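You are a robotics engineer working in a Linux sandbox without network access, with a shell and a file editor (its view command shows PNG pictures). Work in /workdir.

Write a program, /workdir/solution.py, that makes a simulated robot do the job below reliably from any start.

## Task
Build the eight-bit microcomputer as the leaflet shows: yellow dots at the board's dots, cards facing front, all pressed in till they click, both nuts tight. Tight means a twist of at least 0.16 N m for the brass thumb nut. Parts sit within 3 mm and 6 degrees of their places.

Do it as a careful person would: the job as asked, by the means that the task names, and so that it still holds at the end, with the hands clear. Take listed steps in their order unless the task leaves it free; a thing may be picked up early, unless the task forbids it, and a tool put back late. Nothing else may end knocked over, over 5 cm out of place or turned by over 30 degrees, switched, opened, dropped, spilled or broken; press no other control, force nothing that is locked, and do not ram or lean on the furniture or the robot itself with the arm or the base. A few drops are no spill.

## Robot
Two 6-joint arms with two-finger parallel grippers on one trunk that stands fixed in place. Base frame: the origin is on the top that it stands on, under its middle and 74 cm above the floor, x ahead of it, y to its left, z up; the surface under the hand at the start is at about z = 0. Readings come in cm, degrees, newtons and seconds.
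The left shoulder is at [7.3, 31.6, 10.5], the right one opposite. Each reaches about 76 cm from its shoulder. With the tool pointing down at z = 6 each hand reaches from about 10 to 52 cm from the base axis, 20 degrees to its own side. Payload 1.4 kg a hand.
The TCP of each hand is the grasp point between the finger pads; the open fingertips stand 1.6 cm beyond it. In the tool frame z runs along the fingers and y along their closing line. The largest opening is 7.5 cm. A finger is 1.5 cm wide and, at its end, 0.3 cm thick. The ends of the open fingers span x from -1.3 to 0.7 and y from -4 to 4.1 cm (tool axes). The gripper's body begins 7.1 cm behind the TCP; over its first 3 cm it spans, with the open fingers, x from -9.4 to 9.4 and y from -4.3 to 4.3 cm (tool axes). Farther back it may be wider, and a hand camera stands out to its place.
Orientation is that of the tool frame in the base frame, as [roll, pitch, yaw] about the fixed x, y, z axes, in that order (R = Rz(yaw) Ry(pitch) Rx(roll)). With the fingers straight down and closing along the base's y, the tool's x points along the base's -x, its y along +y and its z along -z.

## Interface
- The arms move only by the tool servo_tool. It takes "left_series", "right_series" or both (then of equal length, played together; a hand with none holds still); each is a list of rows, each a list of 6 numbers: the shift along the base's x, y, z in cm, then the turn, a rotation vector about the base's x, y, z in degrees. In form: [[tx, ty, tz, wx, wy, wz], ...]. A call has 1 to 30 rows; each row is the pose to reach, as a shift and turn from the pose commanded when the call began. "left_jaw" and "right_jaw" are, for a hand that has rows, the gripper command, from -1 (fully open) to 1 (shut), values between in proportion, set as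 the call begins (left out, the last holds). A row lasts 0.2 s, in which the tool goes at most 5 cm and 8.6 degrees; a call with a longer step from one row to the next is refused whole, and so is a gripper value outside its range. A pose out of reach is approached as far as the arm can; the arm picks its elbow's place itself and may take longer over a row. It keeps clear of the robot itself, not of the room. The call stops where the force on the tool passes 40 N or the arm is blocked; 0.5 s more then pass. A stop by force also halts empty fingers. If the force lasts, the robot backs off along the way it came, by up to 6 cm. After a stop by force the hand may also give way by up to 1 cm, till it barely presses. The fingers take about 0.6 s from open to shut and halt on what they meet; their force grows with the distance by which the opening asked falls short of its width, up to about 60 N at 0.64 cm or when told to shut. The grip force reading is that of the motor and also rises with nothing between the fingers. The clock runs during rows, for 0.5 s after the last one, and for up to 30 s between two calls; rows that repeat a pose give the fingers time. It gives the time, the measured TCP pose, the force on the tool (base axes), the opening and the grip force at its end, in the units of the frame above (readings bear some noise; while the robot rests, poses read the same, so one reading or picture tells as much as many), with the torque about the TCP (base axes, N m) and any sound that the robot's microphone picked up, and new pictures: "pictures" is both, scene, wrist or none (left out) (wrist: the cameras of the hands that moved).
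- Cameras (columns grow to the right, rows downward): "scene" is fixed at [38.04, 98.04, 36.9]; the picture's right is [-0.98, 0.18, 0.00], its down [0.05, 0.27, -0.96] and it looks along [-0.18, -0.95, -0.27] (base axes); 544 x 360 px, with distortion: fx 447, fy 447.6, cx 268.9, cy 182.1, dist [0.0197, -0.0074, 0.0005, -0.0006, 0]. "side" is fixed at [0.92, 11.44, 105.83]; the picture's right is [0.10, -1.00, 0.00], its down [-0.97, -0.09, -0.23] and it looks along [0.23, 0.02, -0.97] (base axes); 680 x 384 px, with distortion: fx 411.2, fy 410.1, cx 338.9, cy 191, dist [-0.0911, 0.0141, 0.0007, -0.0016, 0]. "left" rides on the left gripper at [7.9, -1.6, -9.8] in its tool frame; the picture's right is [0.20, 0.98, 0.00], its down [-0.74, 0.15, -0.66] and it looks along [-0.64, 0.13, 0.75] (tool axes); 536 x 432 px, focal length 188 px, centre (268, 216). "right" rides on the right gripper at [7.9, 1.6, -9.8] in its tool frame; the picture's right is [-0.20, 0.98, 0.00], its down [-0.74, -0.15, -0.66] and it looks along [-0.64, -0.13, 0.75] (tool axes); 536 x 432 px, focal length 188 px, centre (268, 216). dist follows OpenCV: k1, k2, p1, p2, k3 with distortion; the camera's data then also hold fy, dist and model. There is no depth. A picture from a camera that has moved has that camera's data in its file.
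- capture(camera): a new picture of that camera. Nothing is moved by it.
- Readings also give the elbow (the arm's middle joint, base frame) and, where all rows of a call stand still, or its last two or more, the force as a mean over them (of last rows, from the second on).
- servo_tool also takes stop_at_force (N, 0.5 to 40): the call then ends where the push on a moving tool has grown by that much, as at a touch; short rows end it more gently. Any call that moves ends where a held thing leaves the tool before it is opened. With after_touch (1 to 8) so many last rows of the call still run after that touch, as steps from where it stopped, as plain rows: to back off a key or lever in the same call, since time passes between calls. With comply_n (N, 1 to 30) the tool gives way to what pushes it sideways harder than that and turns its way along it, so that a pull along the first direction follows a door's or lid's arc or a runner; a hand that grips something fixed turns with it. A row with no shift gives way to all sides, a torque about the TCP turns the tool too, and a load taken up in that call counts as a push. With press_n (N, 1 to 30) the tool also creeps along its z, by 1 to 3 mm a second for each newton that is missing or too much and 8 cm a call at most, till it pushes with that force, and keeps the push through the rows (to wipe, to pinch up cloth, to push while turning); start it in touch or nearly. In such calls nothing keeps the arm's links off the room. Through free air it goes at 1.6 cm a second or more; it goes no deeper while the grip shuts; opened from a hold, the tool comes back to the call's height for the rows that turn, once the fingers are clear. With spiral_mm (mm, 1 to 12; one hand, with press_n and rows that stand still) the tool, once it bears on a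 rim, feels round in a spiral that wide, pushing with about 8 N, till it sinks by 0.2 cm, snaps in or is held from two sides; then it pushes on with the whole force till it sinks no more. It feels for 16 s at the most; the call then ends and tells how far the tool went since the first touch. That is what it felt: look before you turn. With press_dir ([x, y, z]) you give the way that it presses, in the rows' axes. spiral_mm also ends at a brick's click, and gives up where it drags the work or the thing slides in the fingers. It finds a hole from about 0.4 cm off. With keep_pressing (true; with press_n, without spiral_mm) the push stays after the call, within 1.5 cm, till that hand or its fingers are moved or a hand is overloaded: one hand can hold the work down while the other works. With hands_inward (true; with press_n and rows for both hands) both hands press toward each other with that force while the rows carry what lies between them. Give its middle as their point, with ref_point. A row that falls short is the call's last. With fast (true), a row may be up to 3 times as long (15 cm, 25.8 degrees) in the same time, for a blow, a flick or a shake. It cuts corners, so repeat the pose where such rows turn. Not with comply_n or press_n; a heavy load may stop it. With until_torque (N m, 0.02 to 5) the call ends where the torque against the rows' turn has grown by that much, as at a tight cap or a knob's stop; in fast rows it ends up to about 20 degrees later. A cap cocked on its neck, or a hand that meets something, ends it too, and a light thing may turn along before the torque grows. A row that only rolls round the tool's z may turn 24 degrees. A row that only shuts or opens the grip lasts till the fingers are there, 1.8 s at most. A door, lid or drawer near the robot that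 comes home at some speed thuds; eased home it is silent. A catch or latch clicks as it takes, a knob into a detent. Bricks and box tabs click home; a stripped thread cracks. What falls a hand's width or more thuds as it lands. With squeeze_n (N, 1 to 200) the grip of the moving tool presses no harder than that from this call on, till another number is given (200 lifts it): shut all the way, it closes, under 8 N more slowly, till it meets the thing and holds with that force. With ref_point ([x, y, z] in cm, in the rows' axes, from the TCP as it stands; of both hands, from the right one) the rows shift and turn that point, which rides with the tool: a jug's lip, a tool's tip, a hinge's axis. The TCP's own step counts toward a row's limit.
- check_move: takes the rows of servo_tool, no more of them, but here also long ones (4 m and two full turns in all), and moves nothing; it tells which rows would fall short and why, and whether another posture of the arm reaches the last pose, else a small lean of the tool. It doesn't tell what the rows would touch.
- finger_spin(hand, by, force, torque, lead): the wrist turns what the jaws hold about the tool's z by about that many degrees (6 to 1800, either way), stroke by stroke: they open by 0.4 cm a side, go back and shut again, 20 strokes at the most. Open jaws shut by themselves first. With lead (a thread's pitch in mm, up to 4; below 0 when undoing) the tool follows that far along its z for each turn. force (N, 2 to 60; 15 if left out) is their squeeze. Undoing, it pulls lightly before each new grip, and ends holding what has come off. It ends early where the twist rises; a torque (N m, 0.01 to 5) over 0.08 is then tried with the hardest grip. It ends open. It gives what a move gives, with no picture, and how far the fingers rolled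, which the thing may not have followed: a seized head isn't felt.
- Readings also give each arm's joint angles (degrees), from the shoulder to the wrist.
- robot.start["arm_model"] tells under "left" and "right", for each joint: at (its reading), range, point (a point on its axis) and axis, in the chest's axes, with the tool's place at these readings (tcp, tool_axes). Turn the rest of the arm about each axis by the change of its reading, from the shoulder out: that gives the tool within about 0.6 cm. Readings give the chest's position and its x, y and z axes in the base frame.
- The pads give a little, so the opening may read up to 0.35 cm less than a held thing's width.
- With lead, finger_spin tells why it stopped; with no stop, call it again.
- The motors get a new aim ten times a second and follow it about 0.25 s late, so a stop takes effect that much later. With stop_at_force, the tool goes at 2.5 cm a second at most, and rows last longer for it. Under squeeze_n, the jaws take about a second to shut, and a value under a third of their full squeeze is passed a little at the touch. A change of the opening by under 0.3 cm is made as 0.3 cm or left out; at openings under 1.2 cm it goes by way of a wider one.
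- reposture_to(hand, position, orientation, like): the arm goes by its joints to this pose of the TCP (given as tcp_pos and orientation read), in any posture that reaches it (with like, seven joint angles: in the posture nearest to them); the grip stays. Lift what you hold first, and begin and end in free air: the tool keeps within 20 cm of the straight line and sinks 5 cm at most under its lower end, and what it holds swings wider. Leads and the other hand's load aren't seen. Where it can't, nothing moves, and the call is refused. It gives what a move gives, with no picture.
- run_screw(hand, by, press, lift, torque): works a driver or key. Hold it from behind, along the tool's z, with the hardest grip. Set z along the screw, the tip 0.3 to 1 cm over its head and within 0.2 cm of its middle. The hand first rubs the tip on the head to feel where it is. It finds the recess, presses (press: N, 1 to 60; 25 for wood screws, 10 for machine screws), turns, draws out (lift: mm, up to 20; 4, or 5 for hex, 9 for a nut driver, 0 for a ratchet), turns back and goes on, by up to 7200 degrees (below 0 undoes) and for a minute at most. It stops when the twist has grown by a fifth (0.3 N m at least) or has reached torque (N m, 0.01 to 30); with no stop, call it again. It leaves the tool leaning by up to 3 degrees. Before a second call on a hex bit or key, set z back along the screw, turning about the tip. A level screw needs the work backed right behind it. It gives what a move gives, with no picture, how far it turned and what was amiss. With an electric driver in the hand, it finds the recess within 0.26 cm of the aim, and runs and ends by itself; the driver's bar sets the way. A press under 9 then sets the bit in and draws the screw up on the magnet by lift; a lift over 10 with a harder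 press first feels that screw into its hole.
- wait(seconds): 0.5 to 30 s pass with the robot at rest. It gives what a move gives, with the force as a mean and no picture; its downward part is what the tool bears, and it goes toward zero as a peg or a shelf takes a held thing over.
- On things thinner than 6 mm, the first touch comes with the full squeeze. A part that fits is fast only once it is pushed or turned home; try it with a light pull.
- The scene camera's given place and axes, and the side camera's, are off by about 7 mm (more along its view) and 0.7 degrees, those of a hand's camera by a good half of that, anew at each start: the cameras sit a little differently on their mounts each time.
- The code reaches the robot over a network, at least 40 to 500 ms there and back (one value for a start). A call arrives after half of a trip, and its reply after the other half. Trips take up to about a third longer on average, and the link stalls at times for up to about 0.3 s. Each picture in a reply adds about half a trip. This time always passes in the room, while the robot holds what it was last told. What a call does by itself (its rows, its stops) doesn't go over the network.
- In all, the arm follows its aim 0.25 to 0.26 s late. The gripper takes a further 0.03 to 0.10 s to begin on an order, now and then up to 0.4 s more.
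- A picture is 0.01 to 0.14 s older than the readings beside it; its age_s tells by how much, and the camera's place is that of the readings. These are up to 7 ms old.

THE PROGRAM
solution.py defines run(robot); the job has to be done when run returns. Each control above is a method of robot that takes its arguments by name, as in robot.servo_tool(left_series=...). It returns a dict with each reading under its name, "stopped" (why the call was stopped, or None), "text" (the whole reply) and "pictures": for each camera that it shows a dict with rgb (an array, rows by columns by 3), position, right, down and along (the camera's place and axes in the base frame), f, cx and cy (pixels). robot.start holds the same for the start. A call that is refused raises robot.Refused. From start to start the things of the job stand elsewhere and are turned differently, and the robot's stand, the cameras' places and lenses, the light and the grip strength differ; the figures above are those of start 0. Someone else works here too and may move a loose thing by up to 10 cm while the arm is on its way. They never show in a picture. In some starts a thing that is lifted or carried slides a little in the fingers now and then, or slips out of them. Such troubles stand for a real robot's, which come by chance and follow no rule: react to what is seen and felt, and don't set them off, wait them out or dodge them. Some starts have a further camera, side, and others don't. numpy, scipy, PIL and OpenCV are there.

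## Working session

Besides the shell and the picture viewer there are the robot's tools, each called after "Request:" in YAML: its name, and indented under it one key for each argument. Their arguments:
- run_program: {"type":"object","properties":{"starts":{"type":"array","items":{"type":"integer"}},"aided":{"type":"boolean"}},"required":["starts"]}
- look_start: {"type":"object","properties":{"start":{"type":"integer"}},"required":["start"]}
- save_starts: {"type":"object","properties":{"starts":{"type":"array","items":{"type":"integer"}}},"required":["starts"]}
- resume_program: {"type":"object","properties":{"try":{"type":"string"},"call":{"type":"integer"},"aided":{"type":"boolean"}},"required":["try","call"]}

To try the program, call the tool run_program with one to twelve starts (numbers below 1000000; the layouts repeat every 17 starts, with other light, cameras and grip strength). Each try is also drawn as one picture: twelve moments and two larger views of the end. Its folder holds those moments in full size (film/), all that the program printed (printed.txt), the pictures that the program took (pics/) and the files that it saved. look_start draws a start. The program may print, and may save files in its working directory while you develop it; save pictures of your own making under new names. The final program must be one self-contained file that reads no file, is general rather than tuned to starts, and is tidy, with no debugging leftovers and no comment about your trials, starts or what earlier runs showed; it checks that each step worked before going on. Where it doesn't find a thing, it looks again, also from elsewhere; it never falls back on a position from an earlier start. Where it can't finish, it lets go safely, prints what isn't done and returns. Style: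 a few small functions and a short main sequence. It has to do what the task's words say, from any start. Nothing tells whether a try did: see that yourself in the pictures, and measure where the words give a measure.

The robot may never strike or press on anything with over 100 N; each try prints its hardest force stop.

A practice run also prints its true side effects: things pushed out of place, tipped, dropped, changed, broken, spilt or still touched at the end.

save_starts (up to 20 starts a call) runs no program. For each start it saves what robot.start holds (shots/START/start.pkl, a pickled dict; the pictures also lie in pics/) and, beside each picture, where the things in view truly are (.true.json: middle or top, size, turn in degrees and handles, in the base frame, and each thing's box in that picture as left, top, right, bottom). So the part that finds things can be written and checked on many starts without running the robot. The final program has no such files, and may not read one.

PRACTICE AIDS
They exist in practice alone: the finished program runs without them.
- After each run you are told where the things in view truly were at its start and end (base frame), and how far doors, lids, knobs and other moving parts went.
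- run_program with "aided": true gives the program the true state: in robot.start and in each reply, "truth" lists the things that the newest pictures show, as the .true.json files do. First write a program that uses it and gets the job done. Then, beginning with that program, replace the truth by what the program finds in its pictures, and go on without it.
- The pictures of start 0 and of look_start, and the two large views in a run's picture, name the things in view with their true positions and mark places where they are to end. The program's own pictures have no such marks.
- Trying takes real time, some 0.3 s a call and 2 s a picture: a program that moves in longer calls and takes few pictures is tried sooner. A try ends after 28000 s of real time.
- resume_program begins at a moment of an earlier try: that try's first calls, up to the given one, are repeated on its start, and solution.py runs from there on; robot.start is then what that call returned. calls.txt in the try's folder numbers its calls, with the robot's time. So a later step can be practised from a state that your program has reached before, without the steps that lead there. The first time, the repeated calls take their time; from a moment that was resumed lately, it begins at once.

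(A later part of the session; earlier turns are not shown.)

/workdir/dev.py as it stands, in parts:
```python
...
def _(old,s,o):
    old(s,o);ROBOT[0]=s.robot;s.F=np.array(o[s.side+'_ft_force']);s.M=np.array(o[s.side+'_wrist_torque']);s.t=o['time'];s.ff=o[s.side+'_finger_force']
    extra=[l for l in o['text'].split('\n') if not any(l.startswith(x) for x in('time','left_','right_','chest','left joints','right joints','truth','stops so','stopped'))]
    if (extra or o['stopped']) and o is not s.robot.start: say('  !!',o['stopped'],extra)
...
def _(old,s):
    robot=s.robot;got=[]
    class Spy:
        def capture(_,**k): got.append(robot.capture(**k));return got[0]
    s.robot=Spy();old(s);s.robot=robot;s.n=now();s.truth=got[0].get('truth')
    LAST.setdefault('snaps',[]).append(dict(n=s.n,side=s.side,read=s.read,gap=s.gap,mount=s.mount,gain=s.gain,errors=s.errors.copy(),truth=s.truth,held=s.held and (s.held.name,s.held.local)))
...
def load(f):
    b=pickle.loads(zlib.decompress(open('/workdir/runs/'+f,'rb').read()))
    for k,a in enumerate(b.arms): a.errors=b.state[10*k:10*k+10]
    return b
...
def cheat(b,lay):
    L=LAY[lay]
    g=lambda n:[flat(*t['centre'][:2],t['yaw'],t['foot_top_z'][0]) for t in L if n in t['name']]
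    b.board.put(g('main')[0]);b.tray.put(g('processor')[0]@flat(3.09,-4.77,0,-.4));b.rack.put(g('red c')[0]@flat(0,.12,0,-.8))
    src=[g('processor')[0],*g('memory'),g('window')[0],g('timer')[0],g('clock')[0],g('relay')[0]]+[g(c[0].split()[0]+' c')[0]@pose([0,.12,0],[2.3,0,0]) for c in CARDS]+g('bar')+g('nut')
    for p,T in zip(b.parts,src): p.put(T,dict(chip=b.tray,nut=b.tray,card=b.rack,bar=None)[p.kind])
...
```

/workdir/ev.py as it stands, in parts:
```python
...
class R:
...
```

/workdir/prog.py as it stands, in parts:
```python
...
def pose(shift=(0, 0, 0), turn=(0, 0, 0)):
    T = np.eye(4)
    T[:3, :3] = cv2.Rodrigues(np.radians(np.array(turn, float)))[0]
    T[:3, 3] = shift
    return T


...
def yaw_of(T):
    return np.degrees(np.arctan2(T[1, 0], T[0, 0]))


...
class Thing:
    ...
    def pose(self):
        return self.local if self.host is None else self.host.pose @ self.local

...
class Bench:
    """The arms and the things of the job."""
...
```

View /tmp/m.png

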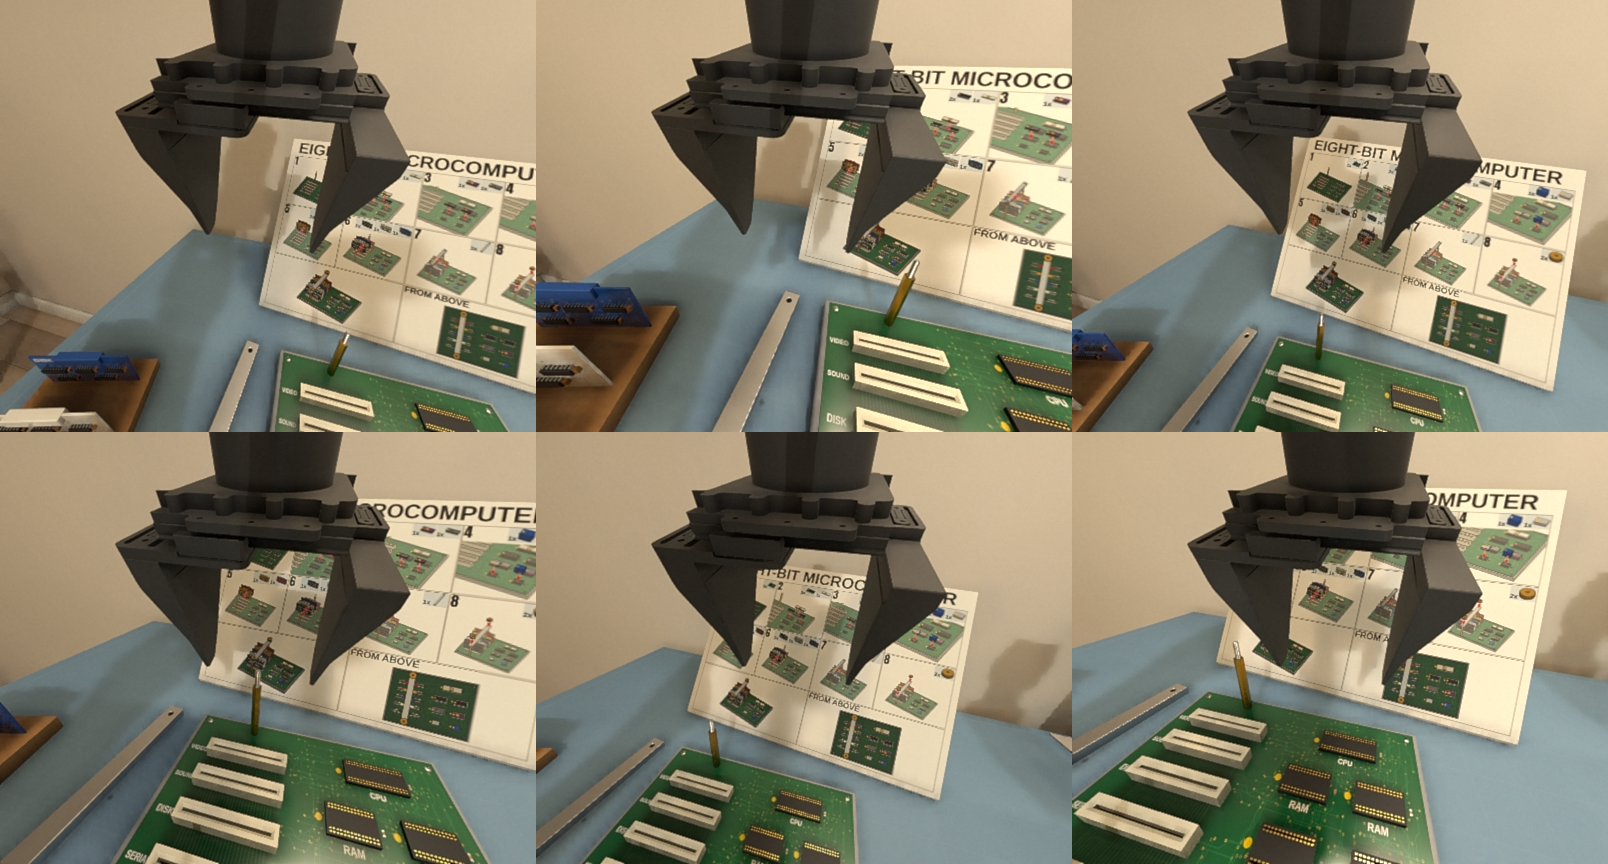

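```bash
cd /workdir; cat start0/pics/000_side.json | head -c 1500; echo; cat shots/0/pics/000_side.true.json | head -c 2500; echo; ls runs/003_start0/pics | grep png | tr '\n' ' '; sed -n 1,60p runs/003_start0/solution.py
```

```text
{"position": [0.92, 11.44, 105.83], "right": [0.0959, -0.9954, 0.0], "down": [-0.9688, -0.0933, -0.2297], "along": [0.2286, 0.022, -0.9733], "f": 411.2, "cx": 338.9, "cy": 191.0, "fy": 410.1, "dist": [-0.0911, 0.0141, 0.0007, -0.0016, 0], "model": "radial", "age_s": 0.094}
{"time_s": 0.0, "things": [{"name": "green main board", "centre": [38.1, 14.7, 4.9], "size": [25.6, 19.2, 9.8], "yaw": -89.0, "tilt": 0, "foot_top_z": [0.0, 9.8], "box": [291, 100, 390, 182]}, {"name": "hold-down bar", "centre": [38.1, 32.6, 0.5], "size": [1.8, 18.6, 1.0], "yaw": -96.0, "tilt": 0, "foot_top_z": [0.0, 1.0], "box": [265, 107, 288, 172]}, {"name": "white processor chip", "centre": [29.2, -10.0, 0.8], "size": [5.2, 1.6, 0.8], "yaw": -89.0, "tilt": 0, "foot_top_z": [0.4, 1.2], "box": [422, 180, 442, 188]}, {"name": "black memory chip", "centre": [19.8, -17.1, 0.8], "size": [3.7, 1.6, 0.8], "yaw": -89.0, "tilt": 0, "foot_top_z": [0.4, 1.2], "box": [450, 218, 464, 225]}, {"name": "black memory chip", "centre": [24.4, -9.8, 0.8], "size": [3.7, 1.6, 0.8], "yaw": -89.0, "tilt": 0, "foot_top_z": [0.4, 1.2], "box": [423, 199, 437, 206]}, {"name": "grey window chip", "centre": [14.8, -10.0, 0.8], "size": [3.7, 1.6, 0.8], "yaw": -89.0, "tilt": 0, "foot_top_z": [0.4, 1.2], "box": [422, 235, 437, 242]}, {"name": "purple timer chip", "centre": [24.6, -17.0, 0.8], "size": [3.2, 1.6, 0.8], "yaw": -89.0, "tilt": 0, "foot_top_z": [0.4, 1.2], "box": [451, 201, 464, 208]}, {"name": "silver clock module", "centre": [29.4, -17.4, 0.9], "size": [2.0, 1.3, 0.9], "yaw": -89.0, "tilt":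 0, "foot_top_z": [0.4, 1.3], "box": [455, 183, 464, 189]}, {"name": "blue relay", "centre": [15.0, -17.2, 1.3], "size": [2.0, 1.5, 1.9], "yaw": -89.0, "tilt": 0, "foot_top_z": [0.4, 2.3], "box": [452, 237, 462, 244]}, {"name": "red circuit card", "centre": [30.4, 45.1, 3.9], "size": [9.2, 0.8, 6.2], "yaw": -75.0, "tilt": 2, "foot_top_z": [0.8, 7.0], "box": [202, 151, 242, 163]}, {"name": "yellow circuit card", "centre": [22.3, 42.9, 3.9], "size": [9.2, 0.8, 6.2], "yaw": -75.0, "tilt": 2, "foot_top_z": [0.8, 7.0], "box": [213, 183, 245, 193]}, {"name": "blue circuit card", "centre": [38.5, 47.3, 3.9], "size": [9.2, 0.8, 6.2], "yaw": -75.0, "tilt": 2, "foot_top_z": [0.8, 7.0], "box": [199, 122, 238, 134]}, {"name": "white circuit card", "centre": [34.5, 46.2, 3.9], "size": [9.2, 0.8, 6.2], "yaw": -75.0, "tilt": 2, "foot_top_z": [0.8, 7.0], "box": [201, 137, 241, 149]}, {"name": "black circuit card", "centre": [26.4, 44.0, 3.9], "size": [9.2, 0.8, 6.2], "yaw": -75.0, "tilt": 2, "foot_top_z": [0.8, 7.0], "box": [203, 167, 243, 178]}, {"name": "brass thumb nut", "centre": [34.2, -16.5, 1.1], "size": [2.4, 2.4, 1.3], "yaw": -89.0, "tilt": 0, "foot_top_z": [0.4, 1.7], "box": [452, 164, 462, 17
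000_left.png 000_right.png 000_scene.png 000_side.png 005_left.png 007_left.png 009_left.png 012_left.png 014_left.png 016_left.png 019_left.png 021_left.png 023_left.png 026_left.png import sys; sys.path.insert(0,'/workdir')
from lib import *
def run(robot):
    L=Arm(robot,'left')
    L.go([25,45,15],DOWN)
    L.go([42,30,24],Ry(-50)@DOWN)
    o=np.array([53.5,32.3,0]);u=np.array([-3.5,-41.8,0]);u/=np.linalg.norm(u)
    w=np.array([13.7,-1.1,24.5]);w/=np.linalg.norm(w); n=np.cross(w,u)
    if n[0]<0:n=-n
    print(n)
    R=Rz(-5)@Ry(-62)@DOWN
    for h,ys in ((27,(5,15,25,35)),(19,(35,25,15,5)),(13,(10,28))):
        for y in ys:
            RR=R if h>14 else Rz(-5)@Ry(-45)@DOWN
            p=o+u*y+w*h-n*6
            print(p,L.k.ik(p,RR,L.q))
            L.go(p,RR);L.show();L.snap()
    L.save()
```

View /workdir/start0/pics/000_side.png

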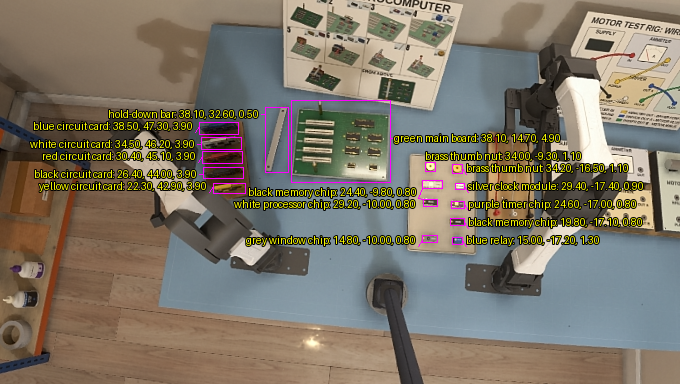

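```bash
cd /workdir; python - <<'E'
import cv2,numpy as np,glob
fs=['runs/003_start0/pics/%03d_left.png'%n for n in (19,21,23,26)]
ims=[cv2.resize(np.ascontiguousarray(cv2.imread(f)[:300][::-1,::-1]),None,fx=1.6,fy=1.6,interpolation=cv2.INTER_CUBIC) for f in fs]
cv2.imwrite('/tmp/m.png',np.vstack([np.hstack(ims[:2]),np.hstack(ims[2:])]))
E
```

```text
(no output)
```

View /tmp/m.png

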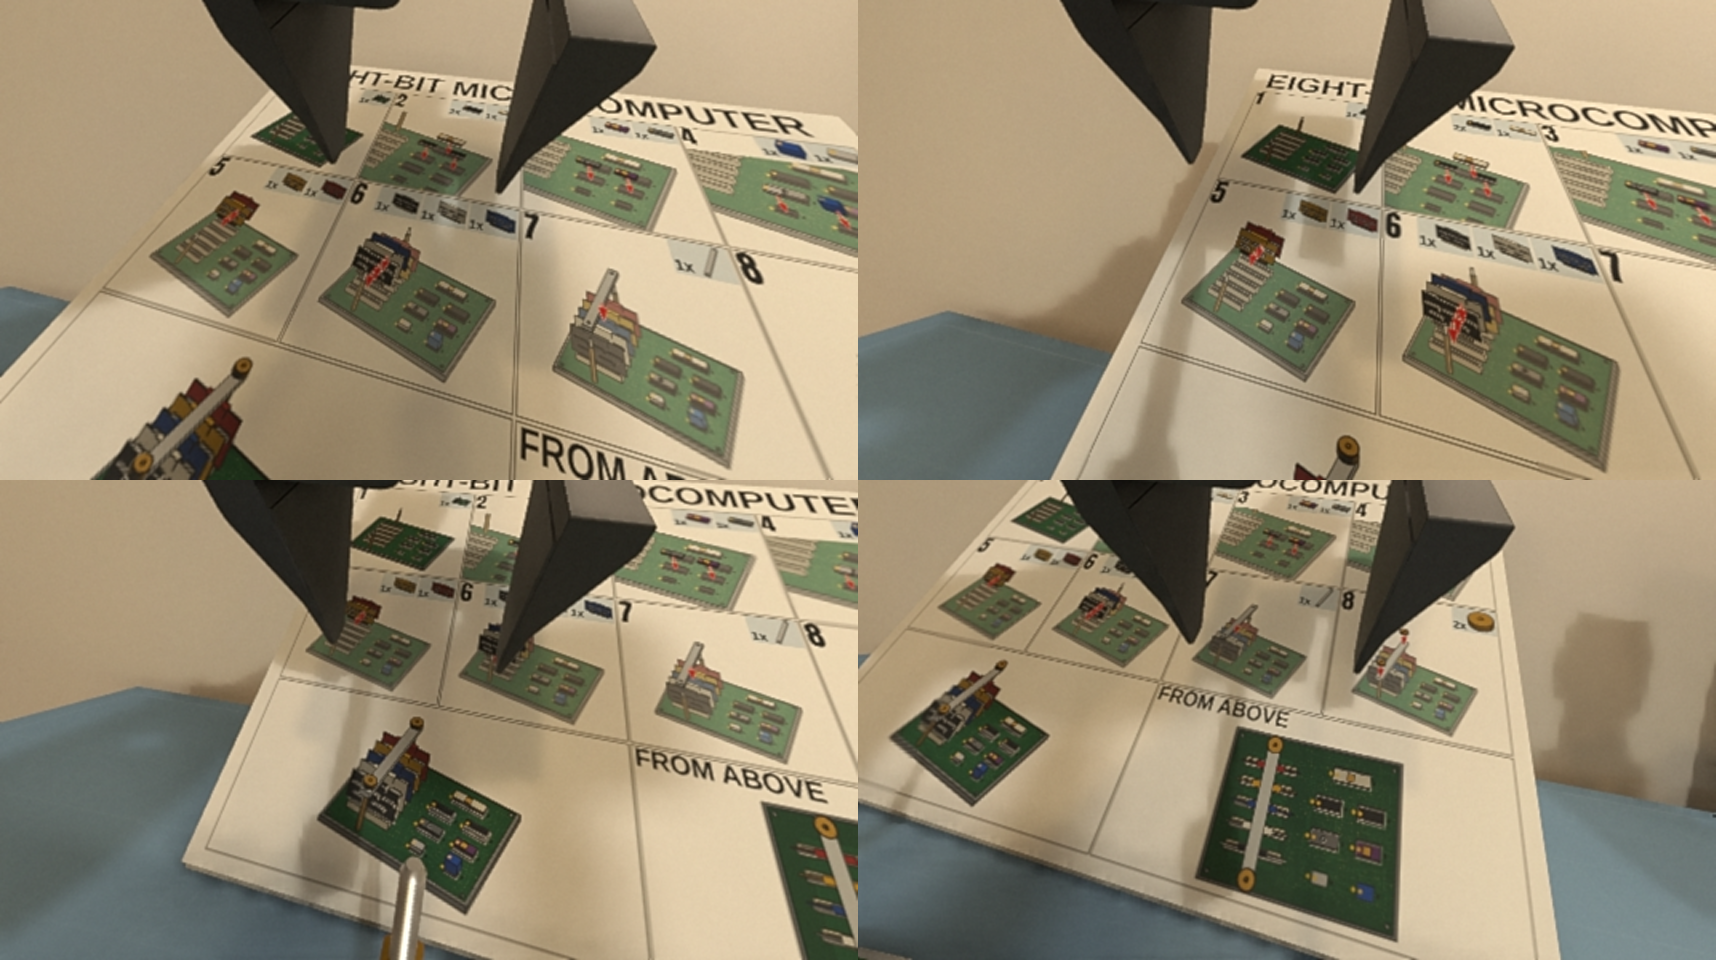

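```bash
cd /workdir; python - <<'E'
import cv2,numpy as np,glob,json
out=[]
for s in (173,174,175,176,177,178,179,180,182,183,184,186):
    bestv=None
    for f in glob.glob('runs/038_start%d/pics/*_[lr]*t.json'%s):
        j=json.load(open(f));p=np.array(j['position']);d=np.array([55,8,6.])-p
        c=np.array([d@j['right'],d@j['down'],d@j['along']])
        if c[2]<5: continue
        uv=c[:2]/c[2]*188+[268,216]
        if 80<uv[0]<456 and 30<uv[1]<260:
            sc=np.linalg.norm(c)
            if bestv is None or sc<bestv[0]: bestv=(sc,f,uv)
    if bestv:
        im=cv2.imread(bestv[1][:-4]+'png');out.append(np.ascontiguousarray(im[:340][::-1,::-1]));print(bestv[:2])
while len(out)%3: out.append(out[0]*0)
cv2.imwrite('/tmp/m.png',np.vstack([np.hstack(out[i:i+3]) for i in range(0,len(out),3)]))
E
```

```text
(np.float64(19.8030923610317), 'runs/038_start173/pics/111_right.json')
(np.float64(31.838541095522526), 'runs/038_start174/pics/054_left.json')
(np.float64(33.390892561177246), 'runs/038_start175/pics/054_left.json')
(np.float64(31.51863061380118), 'runs/038_start176/pics/996_right.json')
(np.float64(34.42277296270468), 'runs/038_start177/pics/000_left.json')
(np.float64(30.80899225689514), 'runs/038_start178/pics/618_left.json')
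(np.float64(28.221915460306484), 'runs/038_start179/pics/894_right.json')
(np.float64(31.36245315791512), 'runs/038_start180/pics/205_right.json')
(np.float64(20.971217071837415), 'runs/038_start182/pics/1103_right.json')
(np.float64(25.229388152201494), 'runs/038_start183/pics/1092_right.json')
(np.float64(26.37326163077252), 'runs/038_start184/pics/1825_right.json')
(np.float64(39.494140719931515), 'runs/038_start186/pics/048_left.json')
```

View /tmp/m.png

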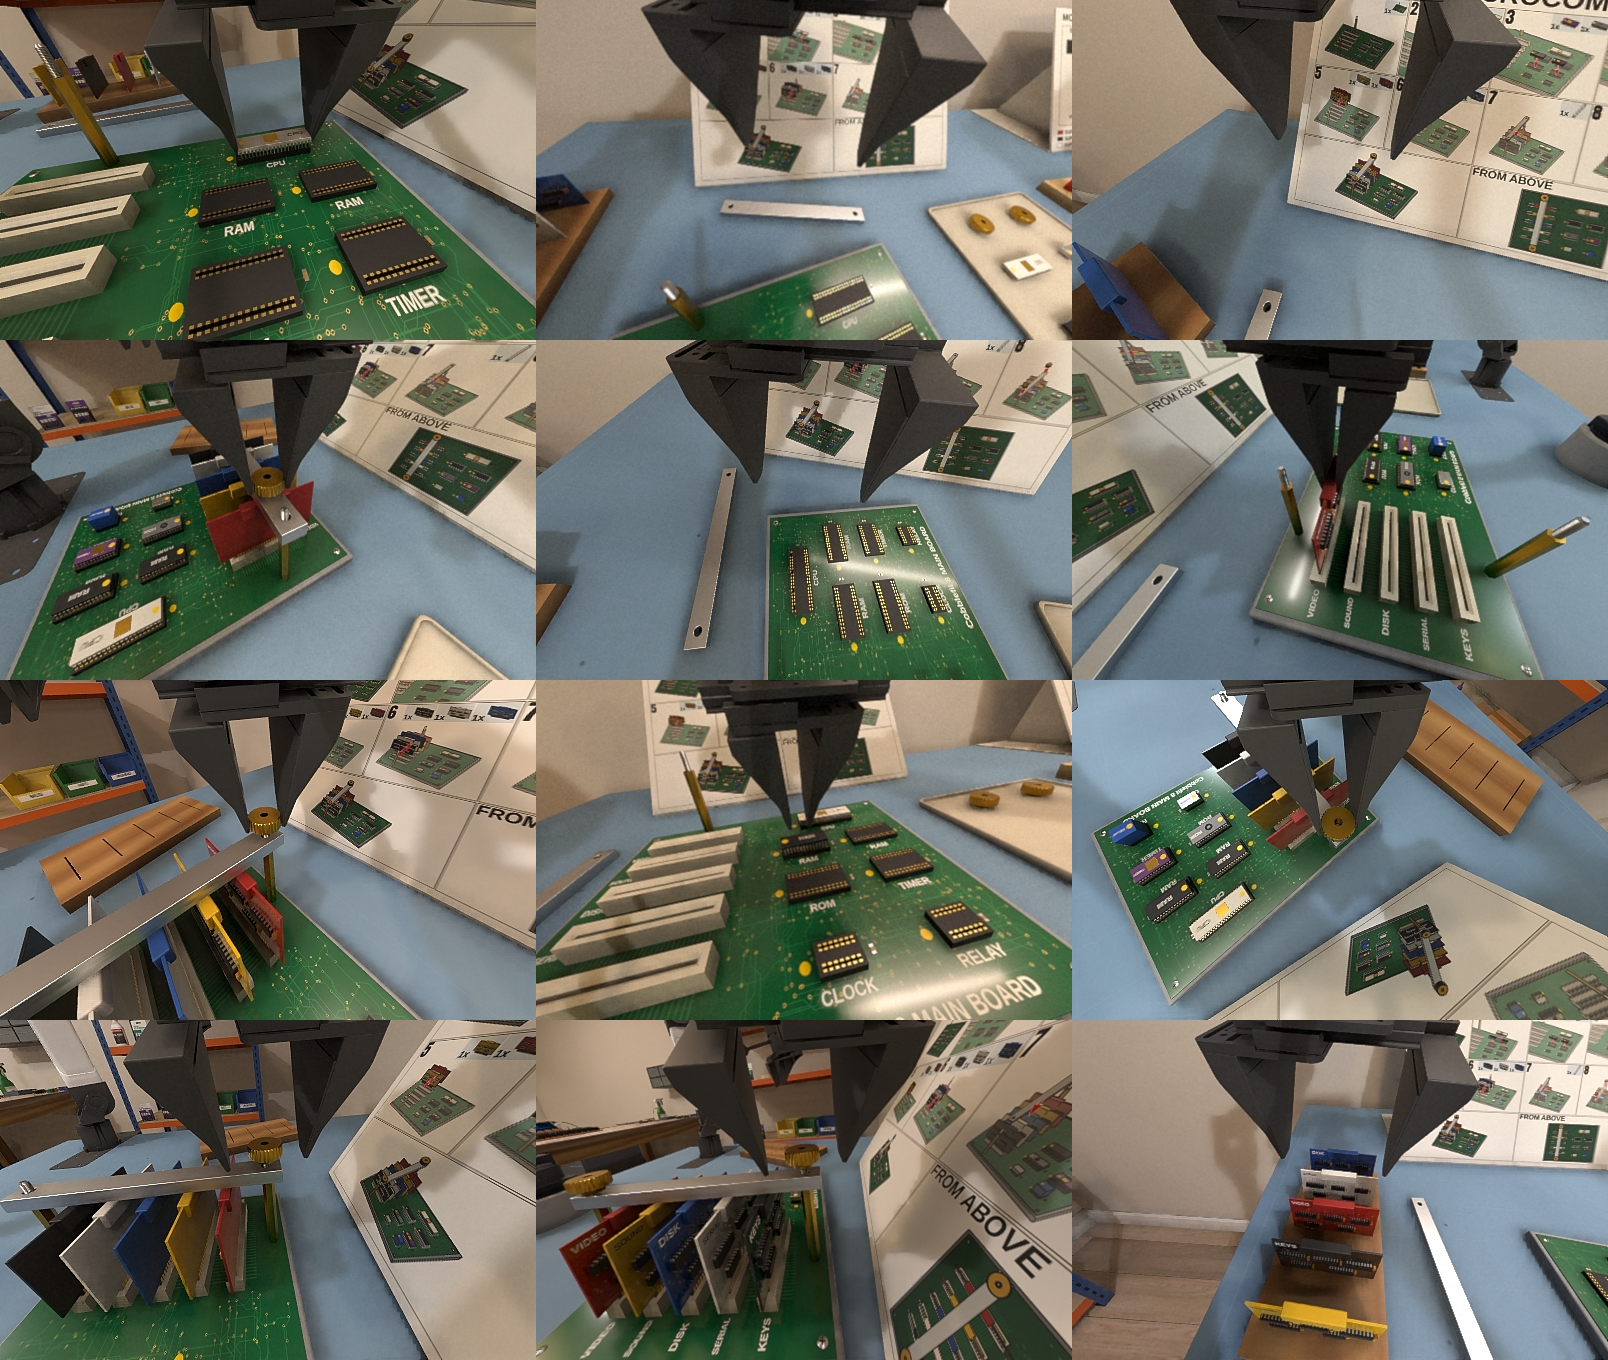

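```bash
cd /workdir; grep -B16 -A8 "SETBACK" runs/038_start179/log.txt | cut -c1-150; echo; grep -E "FIT|landed|height|SETBACK|gauged|!!" runs/038_start186/log.txt | sed -n 1,28p | cut -c1-150; grep -B22 -A32 "askew" runs/038_start186/log.txt | grep -vE "see board|settle|held" | cut -c1-170
```

```text
[756]    settle 1 [ 0.01  0.04 -0.02] [ 0.17 -0.02  0.29] bias [-0.25 -0.36  0.45 -0.21 -0.1  -0.21]
[757]     see board  w 0.29 q 0.44  [-0.03  0.11  0.01  0.14  0.09 -0.03]
[759]    push 2 [ 3.  -3.4  1.5] [-0.06 -0.02 -0.13]
[760]     see board  w 0.29 q 0.45  [ 0.06 -0.04 -0.03 -0.05 -0.03 -0.03]
[760]   landed [0.  0.  1.8] miss [-0.08  0.03 -0.63] true [  -0.     -0.09    1.1  -180.      1.  ]
[762]    push 2 [ 0.4 -0.6  2.8] [-0.01 -0.   -0.03]
[763]    opening +2.8
[765] FIT back nut real 1391 cpu 113
[769]  plan back nut right tilt 20 [  2.81  25.59  95.07  62.96  72.04 -98.34] None 7.7s
[772]    opening +1.6
[774]     see tray  w 0.41 q 0.57 3 [ 0.66 -0.48 -1.53 -0.28 -2.43  0.18]
[774]     see back nut  w 0.18 q 0.21 [-0.41  0.51  0.02 -0.  ]
[775]  grip
[777]     see tray  w 0.35 q 0.44  [ 0.09 -0.05  0.12  0.02 -0.46 -0.04]
[777]     see back nut  w 0.19 q 0.26 [ 0.08  0.14 -0.    0.  ]
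[778]    settle 1 [0.13 0.01 0.07] [ 0.37 -0.13  0.09] bias [-0.14 -0.56  0.38  0.11  0.02 -0.14]
[779] SETBACK the fingers don't meet the ground beside the back nut
[779]  recover
[784]  locate
[784]   by_seat False [  29.01    0.35   -9.94   -3.83    1.81 -174.98]
[787]     see tray  w 0.28 q 0.43 3 [-1.42  0.62  1.54  0.26  2.13 -0.83]
[787]   found back nut tray [ 3.58 -9.55  0.4  -0.  ]
[787] FIT back nut real 1434 cpu 115
[789]  plan back nut right tilt 20 [  7.46  24.41  96.57  60.36 111.06  87.31] None 1.8s
[791]    opening +1.6

[43] FIT processor real 353 cpu 57
[53]   height -0.15
[75]   landed [0.5  0.   0.36] miss [-0.05  0.04 -0.2 ] true [ 0.41 -0.08  0.13 -1.    2.  ]
[77]   height 0.20
[87]   landed [0.   0.   0.36] miss [-0.02 -0.09 -0.05] true [-0.   -0.03  0.13 -1.    2.  ]
[96]   landed [0.   0.   0.36] miss [0.04 0.05 0.14] true [ 0.08  0.08  0.33 -1.    1.  ]
[108]   landed [0.   0.13 0.36] miss [-0.01  0.02  0.12] true [-0.03  0.17  0.33 -2.    2.  ]
[119]   landed [-0.   -0.13  0.36] miss [ 0.01  0.03 -0.05] true [-0.   -0.03  0.13 -1.    2.  ]
[129]   landed [-0.13  0.    0.36] miss [-0.03  0.14  0.11] true [-0.13  0.15  0.33 -1.    1.  ]
[140]   landed [ 0.13 -0.    0.36] miss [-0.14 -0.1  -0.05] true [-0.   -0.03  0.13 -1.    1.  ]
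[153]   landed [0.   0.26 0.36] miss [0.01 0.04 0.11] true [ 0.04  0.38  0.33 -1.    2.  ]
[176]   landed [-0.   -0.26  0.36] miss [ 0.01  0.16 -0.05] true [-0.   -0.03  0.13 -1.    1.  ]
[178] SETBACK the processor does not enter
[190] FIT processor real 604 cpu 74
[200]   height -0.10
[222]   landed [0.5  0.   0.36] miss [-0.06  0.02 -0.06] true [ 0.39  0.02  0.33 -1.    0.  ]
[224]   height 0.06
[233]   landed [0.   0.   0.36] miss [ 0.02 -0.01 -0.22] true [-0.   -0.03  0.13 -1.    0.  ]
[252]   !! None ['heard: snap']
[254] FIT first memory chip real 698 cpu 79
[265]   height -0.13
[289]   landed [0.5  0.   0.36] miss [ 0.03  0.08 -0.15] true [ 0.53  0.01  0.23 -1.    2.  ]
[291]   height 0.15
[302]   landed [0.   0.   0.36] miss [ 0.    0.09 -0.2 ] true [ 0.02  0.04  0.03 -1.    2.  ]
[304]   !! None ['heard: snap']
[308] FIT second memory chip real 780 cpu 83
[319]   height -0.19
[345]   landed [0.5  0.   0.36] miss [ 0.08  0.12 -0.04] true [0.58 0.03 0.33 0.   2.  ]
[807]    push 10 [ 0.5 -3.2 12.4] [-0.12  0.01 -0.07]
[808]   landed [0.  0.  0.8] miss [ 0.14 -0.14 -0.02] true [ 0.25 -0.03  0.6   0.    1.  ]
[824]    push 10 [-0.1 -0.1 12. ] [-0.09  0.02 -0.09]
[825]   landed [0.  0.  0.8] miss [-0.03  0.02 -0.13] true [0.13 0.06 0.5  0.   1.  ]
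[826]    push 10 [ 0.8  0.7 12. ] [-0.01 -0.   -0.01]
[827]    push 13 [-0.1 -0.8 16.1] [-0.01  0.01 -0.03]
[828]    push 16 [ 1.5 -1.6 18.9] [-0.04  0.01 -0.04]
[829]    push 19 [ 0.1 -1.2 21.6] [-0.03  0.01 -0.04]
[830]    push 22 [ 0.9  0.5 24.3] [-0.06  0.08 -0.1 ]
[831]    push 25 [ 0.6 -0.2 26.6] [-0.07  0.09 -0.27]
[832] SETBACK the blue card may stand askew
[832]  recover
[841]   confirm board ['0.36/0.52', '0.36/0.52', '0.36/0.52', '0.36/0.52', '0.35/0.51'] [23.15 -6.07  0.08  0.76  0.25 -8.1 ]
[841] FIT blue card real 1763 cpu 130
[841]  insert
[846]  gauge
[856]    push 10 [-0.2 -2.  11.7] [-0.03  0.05 -0.14]
[857]   landed [1.2 0.  0.8] miss [-0.14  0.06 -0.01] true [1.24 0.11 0.6  0.   1.  ]
[866]    push 10 [ 0.4 -0.1 11.1] [-0.04  0.02 -0.16]
[867]   landed [-1.2  0.   0.8] miss [-0.08  0.04  0.08] true [-1.08  0.09  0.7   0.    1.  ]
[869]   gauged both [ 0.1   0.   -0.03  0.   -1.03 -0.  ]
```

```bash
cd /workdir; cat ev.py | head -30; python - <<'E'
from ev import *
for lay in range(17):
    b=Bench(R());cheat(b,lay)
    print(lay,*[np.round([*t.pose[:2,3],yaw_of(t.pose)]) for t in b.stands+[b.parts[12]]])
E
```

```text
import os;os.chdir('/tmp')
import sys;sys.path.insert(0,'/workdir')
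import dev,prog,time,data
from dev import *
from data import snaps,arm_of,image,fits as old_fits,PARTS
import glob
class R:
    start={s+k:v for s,y in(('left',30),('right',-30)) for k,v in(('_tcp_pos',[35,y,12]),('_orientation',[180,0,180]),('_finger_gap',7.5),('_wrist_torque',[0,0,0]),('_ft_force',[0,0,0]),('_finger_force',0))}|dict(text='',time=0,stopped=None)
def gain(ims):
    p=np.array(ims)[:,:262:3,::3].reshape(-1,3)+20;r=p[:,2]/p[:,0]
    return np.float32(TABLE/(np.median(p[r>np.percentile(r,75)],0)-20))
def session(d):
    D,S=snaps(d);b=Bench(R());BENCH[0]=b;t=Bench(R());cheat(t,int(d.split('start')[1])%17)
    G={s:gain([image(x['file']) for x in S[:8] if x['side']==s]) for s in('left','right')}
    M={s['side']:s['mount'] for s in S};V=[]
    for s in S[:12 if '023_' in d else 8]:
        a=arm_of(d,s);a.mount=M[a.side];a.errors=b.arms[a.side=='right'].errors;a.image=a.image*G[a.side];V.append(a)
    return b,t,V
def sessions(p='02[345]_*'): return sorted(glob.glob('/workdir/runs/'+p))
0 [ 38.  15. -89.] [ 24. -13. -89.] [ 31.  45. -75.] [ 38.  33. -96.]
1 [ 29.   2. -93.] [ 38. -22. -90.] [  28.   37. -102.] [49. 20. -5.]
2 [ 35.  16. -90.] [ 28. -12. -93.] [ 33.  40. -86.] [  17.   20. -174.]
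3 [ 35.   4. -10.] [ 35. -20. -95.] [ 27.  36. -82.] [ 29.  25. -94.]
4 [ 30.  18. -83.] [ 32. -12. -88.] [ 41.  44. -82.] [ 46.  16. -11.]
5 [ 23.  14. -88.] [ 29. -11. -90.] [  28.   43. -108.] [ 30.  30. -88.]
6 [ 25.  16. 180.] [ 29. -11. -77.] [  35.   39. -110.] [ 29.  53. -81.]
7 [31. 22. 14.] [ 24.  -3. -89.] [ 20.  54. -78.] [ 38.  39. -76.]
8 [ 29.  12. -90.] [ 33. -18. -90.] [ 31.  38. -61.] [47. 33.  0.]
9 [ 32.  -4. -89.] [ 33. -33. -83.] [ 33.  24. -74.] [ 13.   6. -19.]
10 [ 34.  15. -87.] [ 31. -13. -86.] [ 20.  45. -75.] [ 33.  32. -89.]
11 [  34.   25. -153.] [ 27.  -1. -88.] [ 31.  57. -76.] [ 25.  45. -95.]
12 [ 37.  -5. -79.] [ 29. -34. -93.] [ 42.  25. -75.] [  16.   21. -177.]
13 [ 36.  -7. -88.] [ 32. -33. -92.] [ 41.  26. -73.] [ 14.  10. -73.]
14 [ 34.   1. 101.] [ 31. -26. -93.] [  29.   28. -117.] [  9.  12. -19.]
15 [ 30.  13. -19.] [ 22. -13. -96.] [ 29.  47. -76.] [  31.   34. -100.]
16 [23. -6. -8.] [ 26. -29. -83.] [ 35.  26. -94.] [32. 14. 92.]
```

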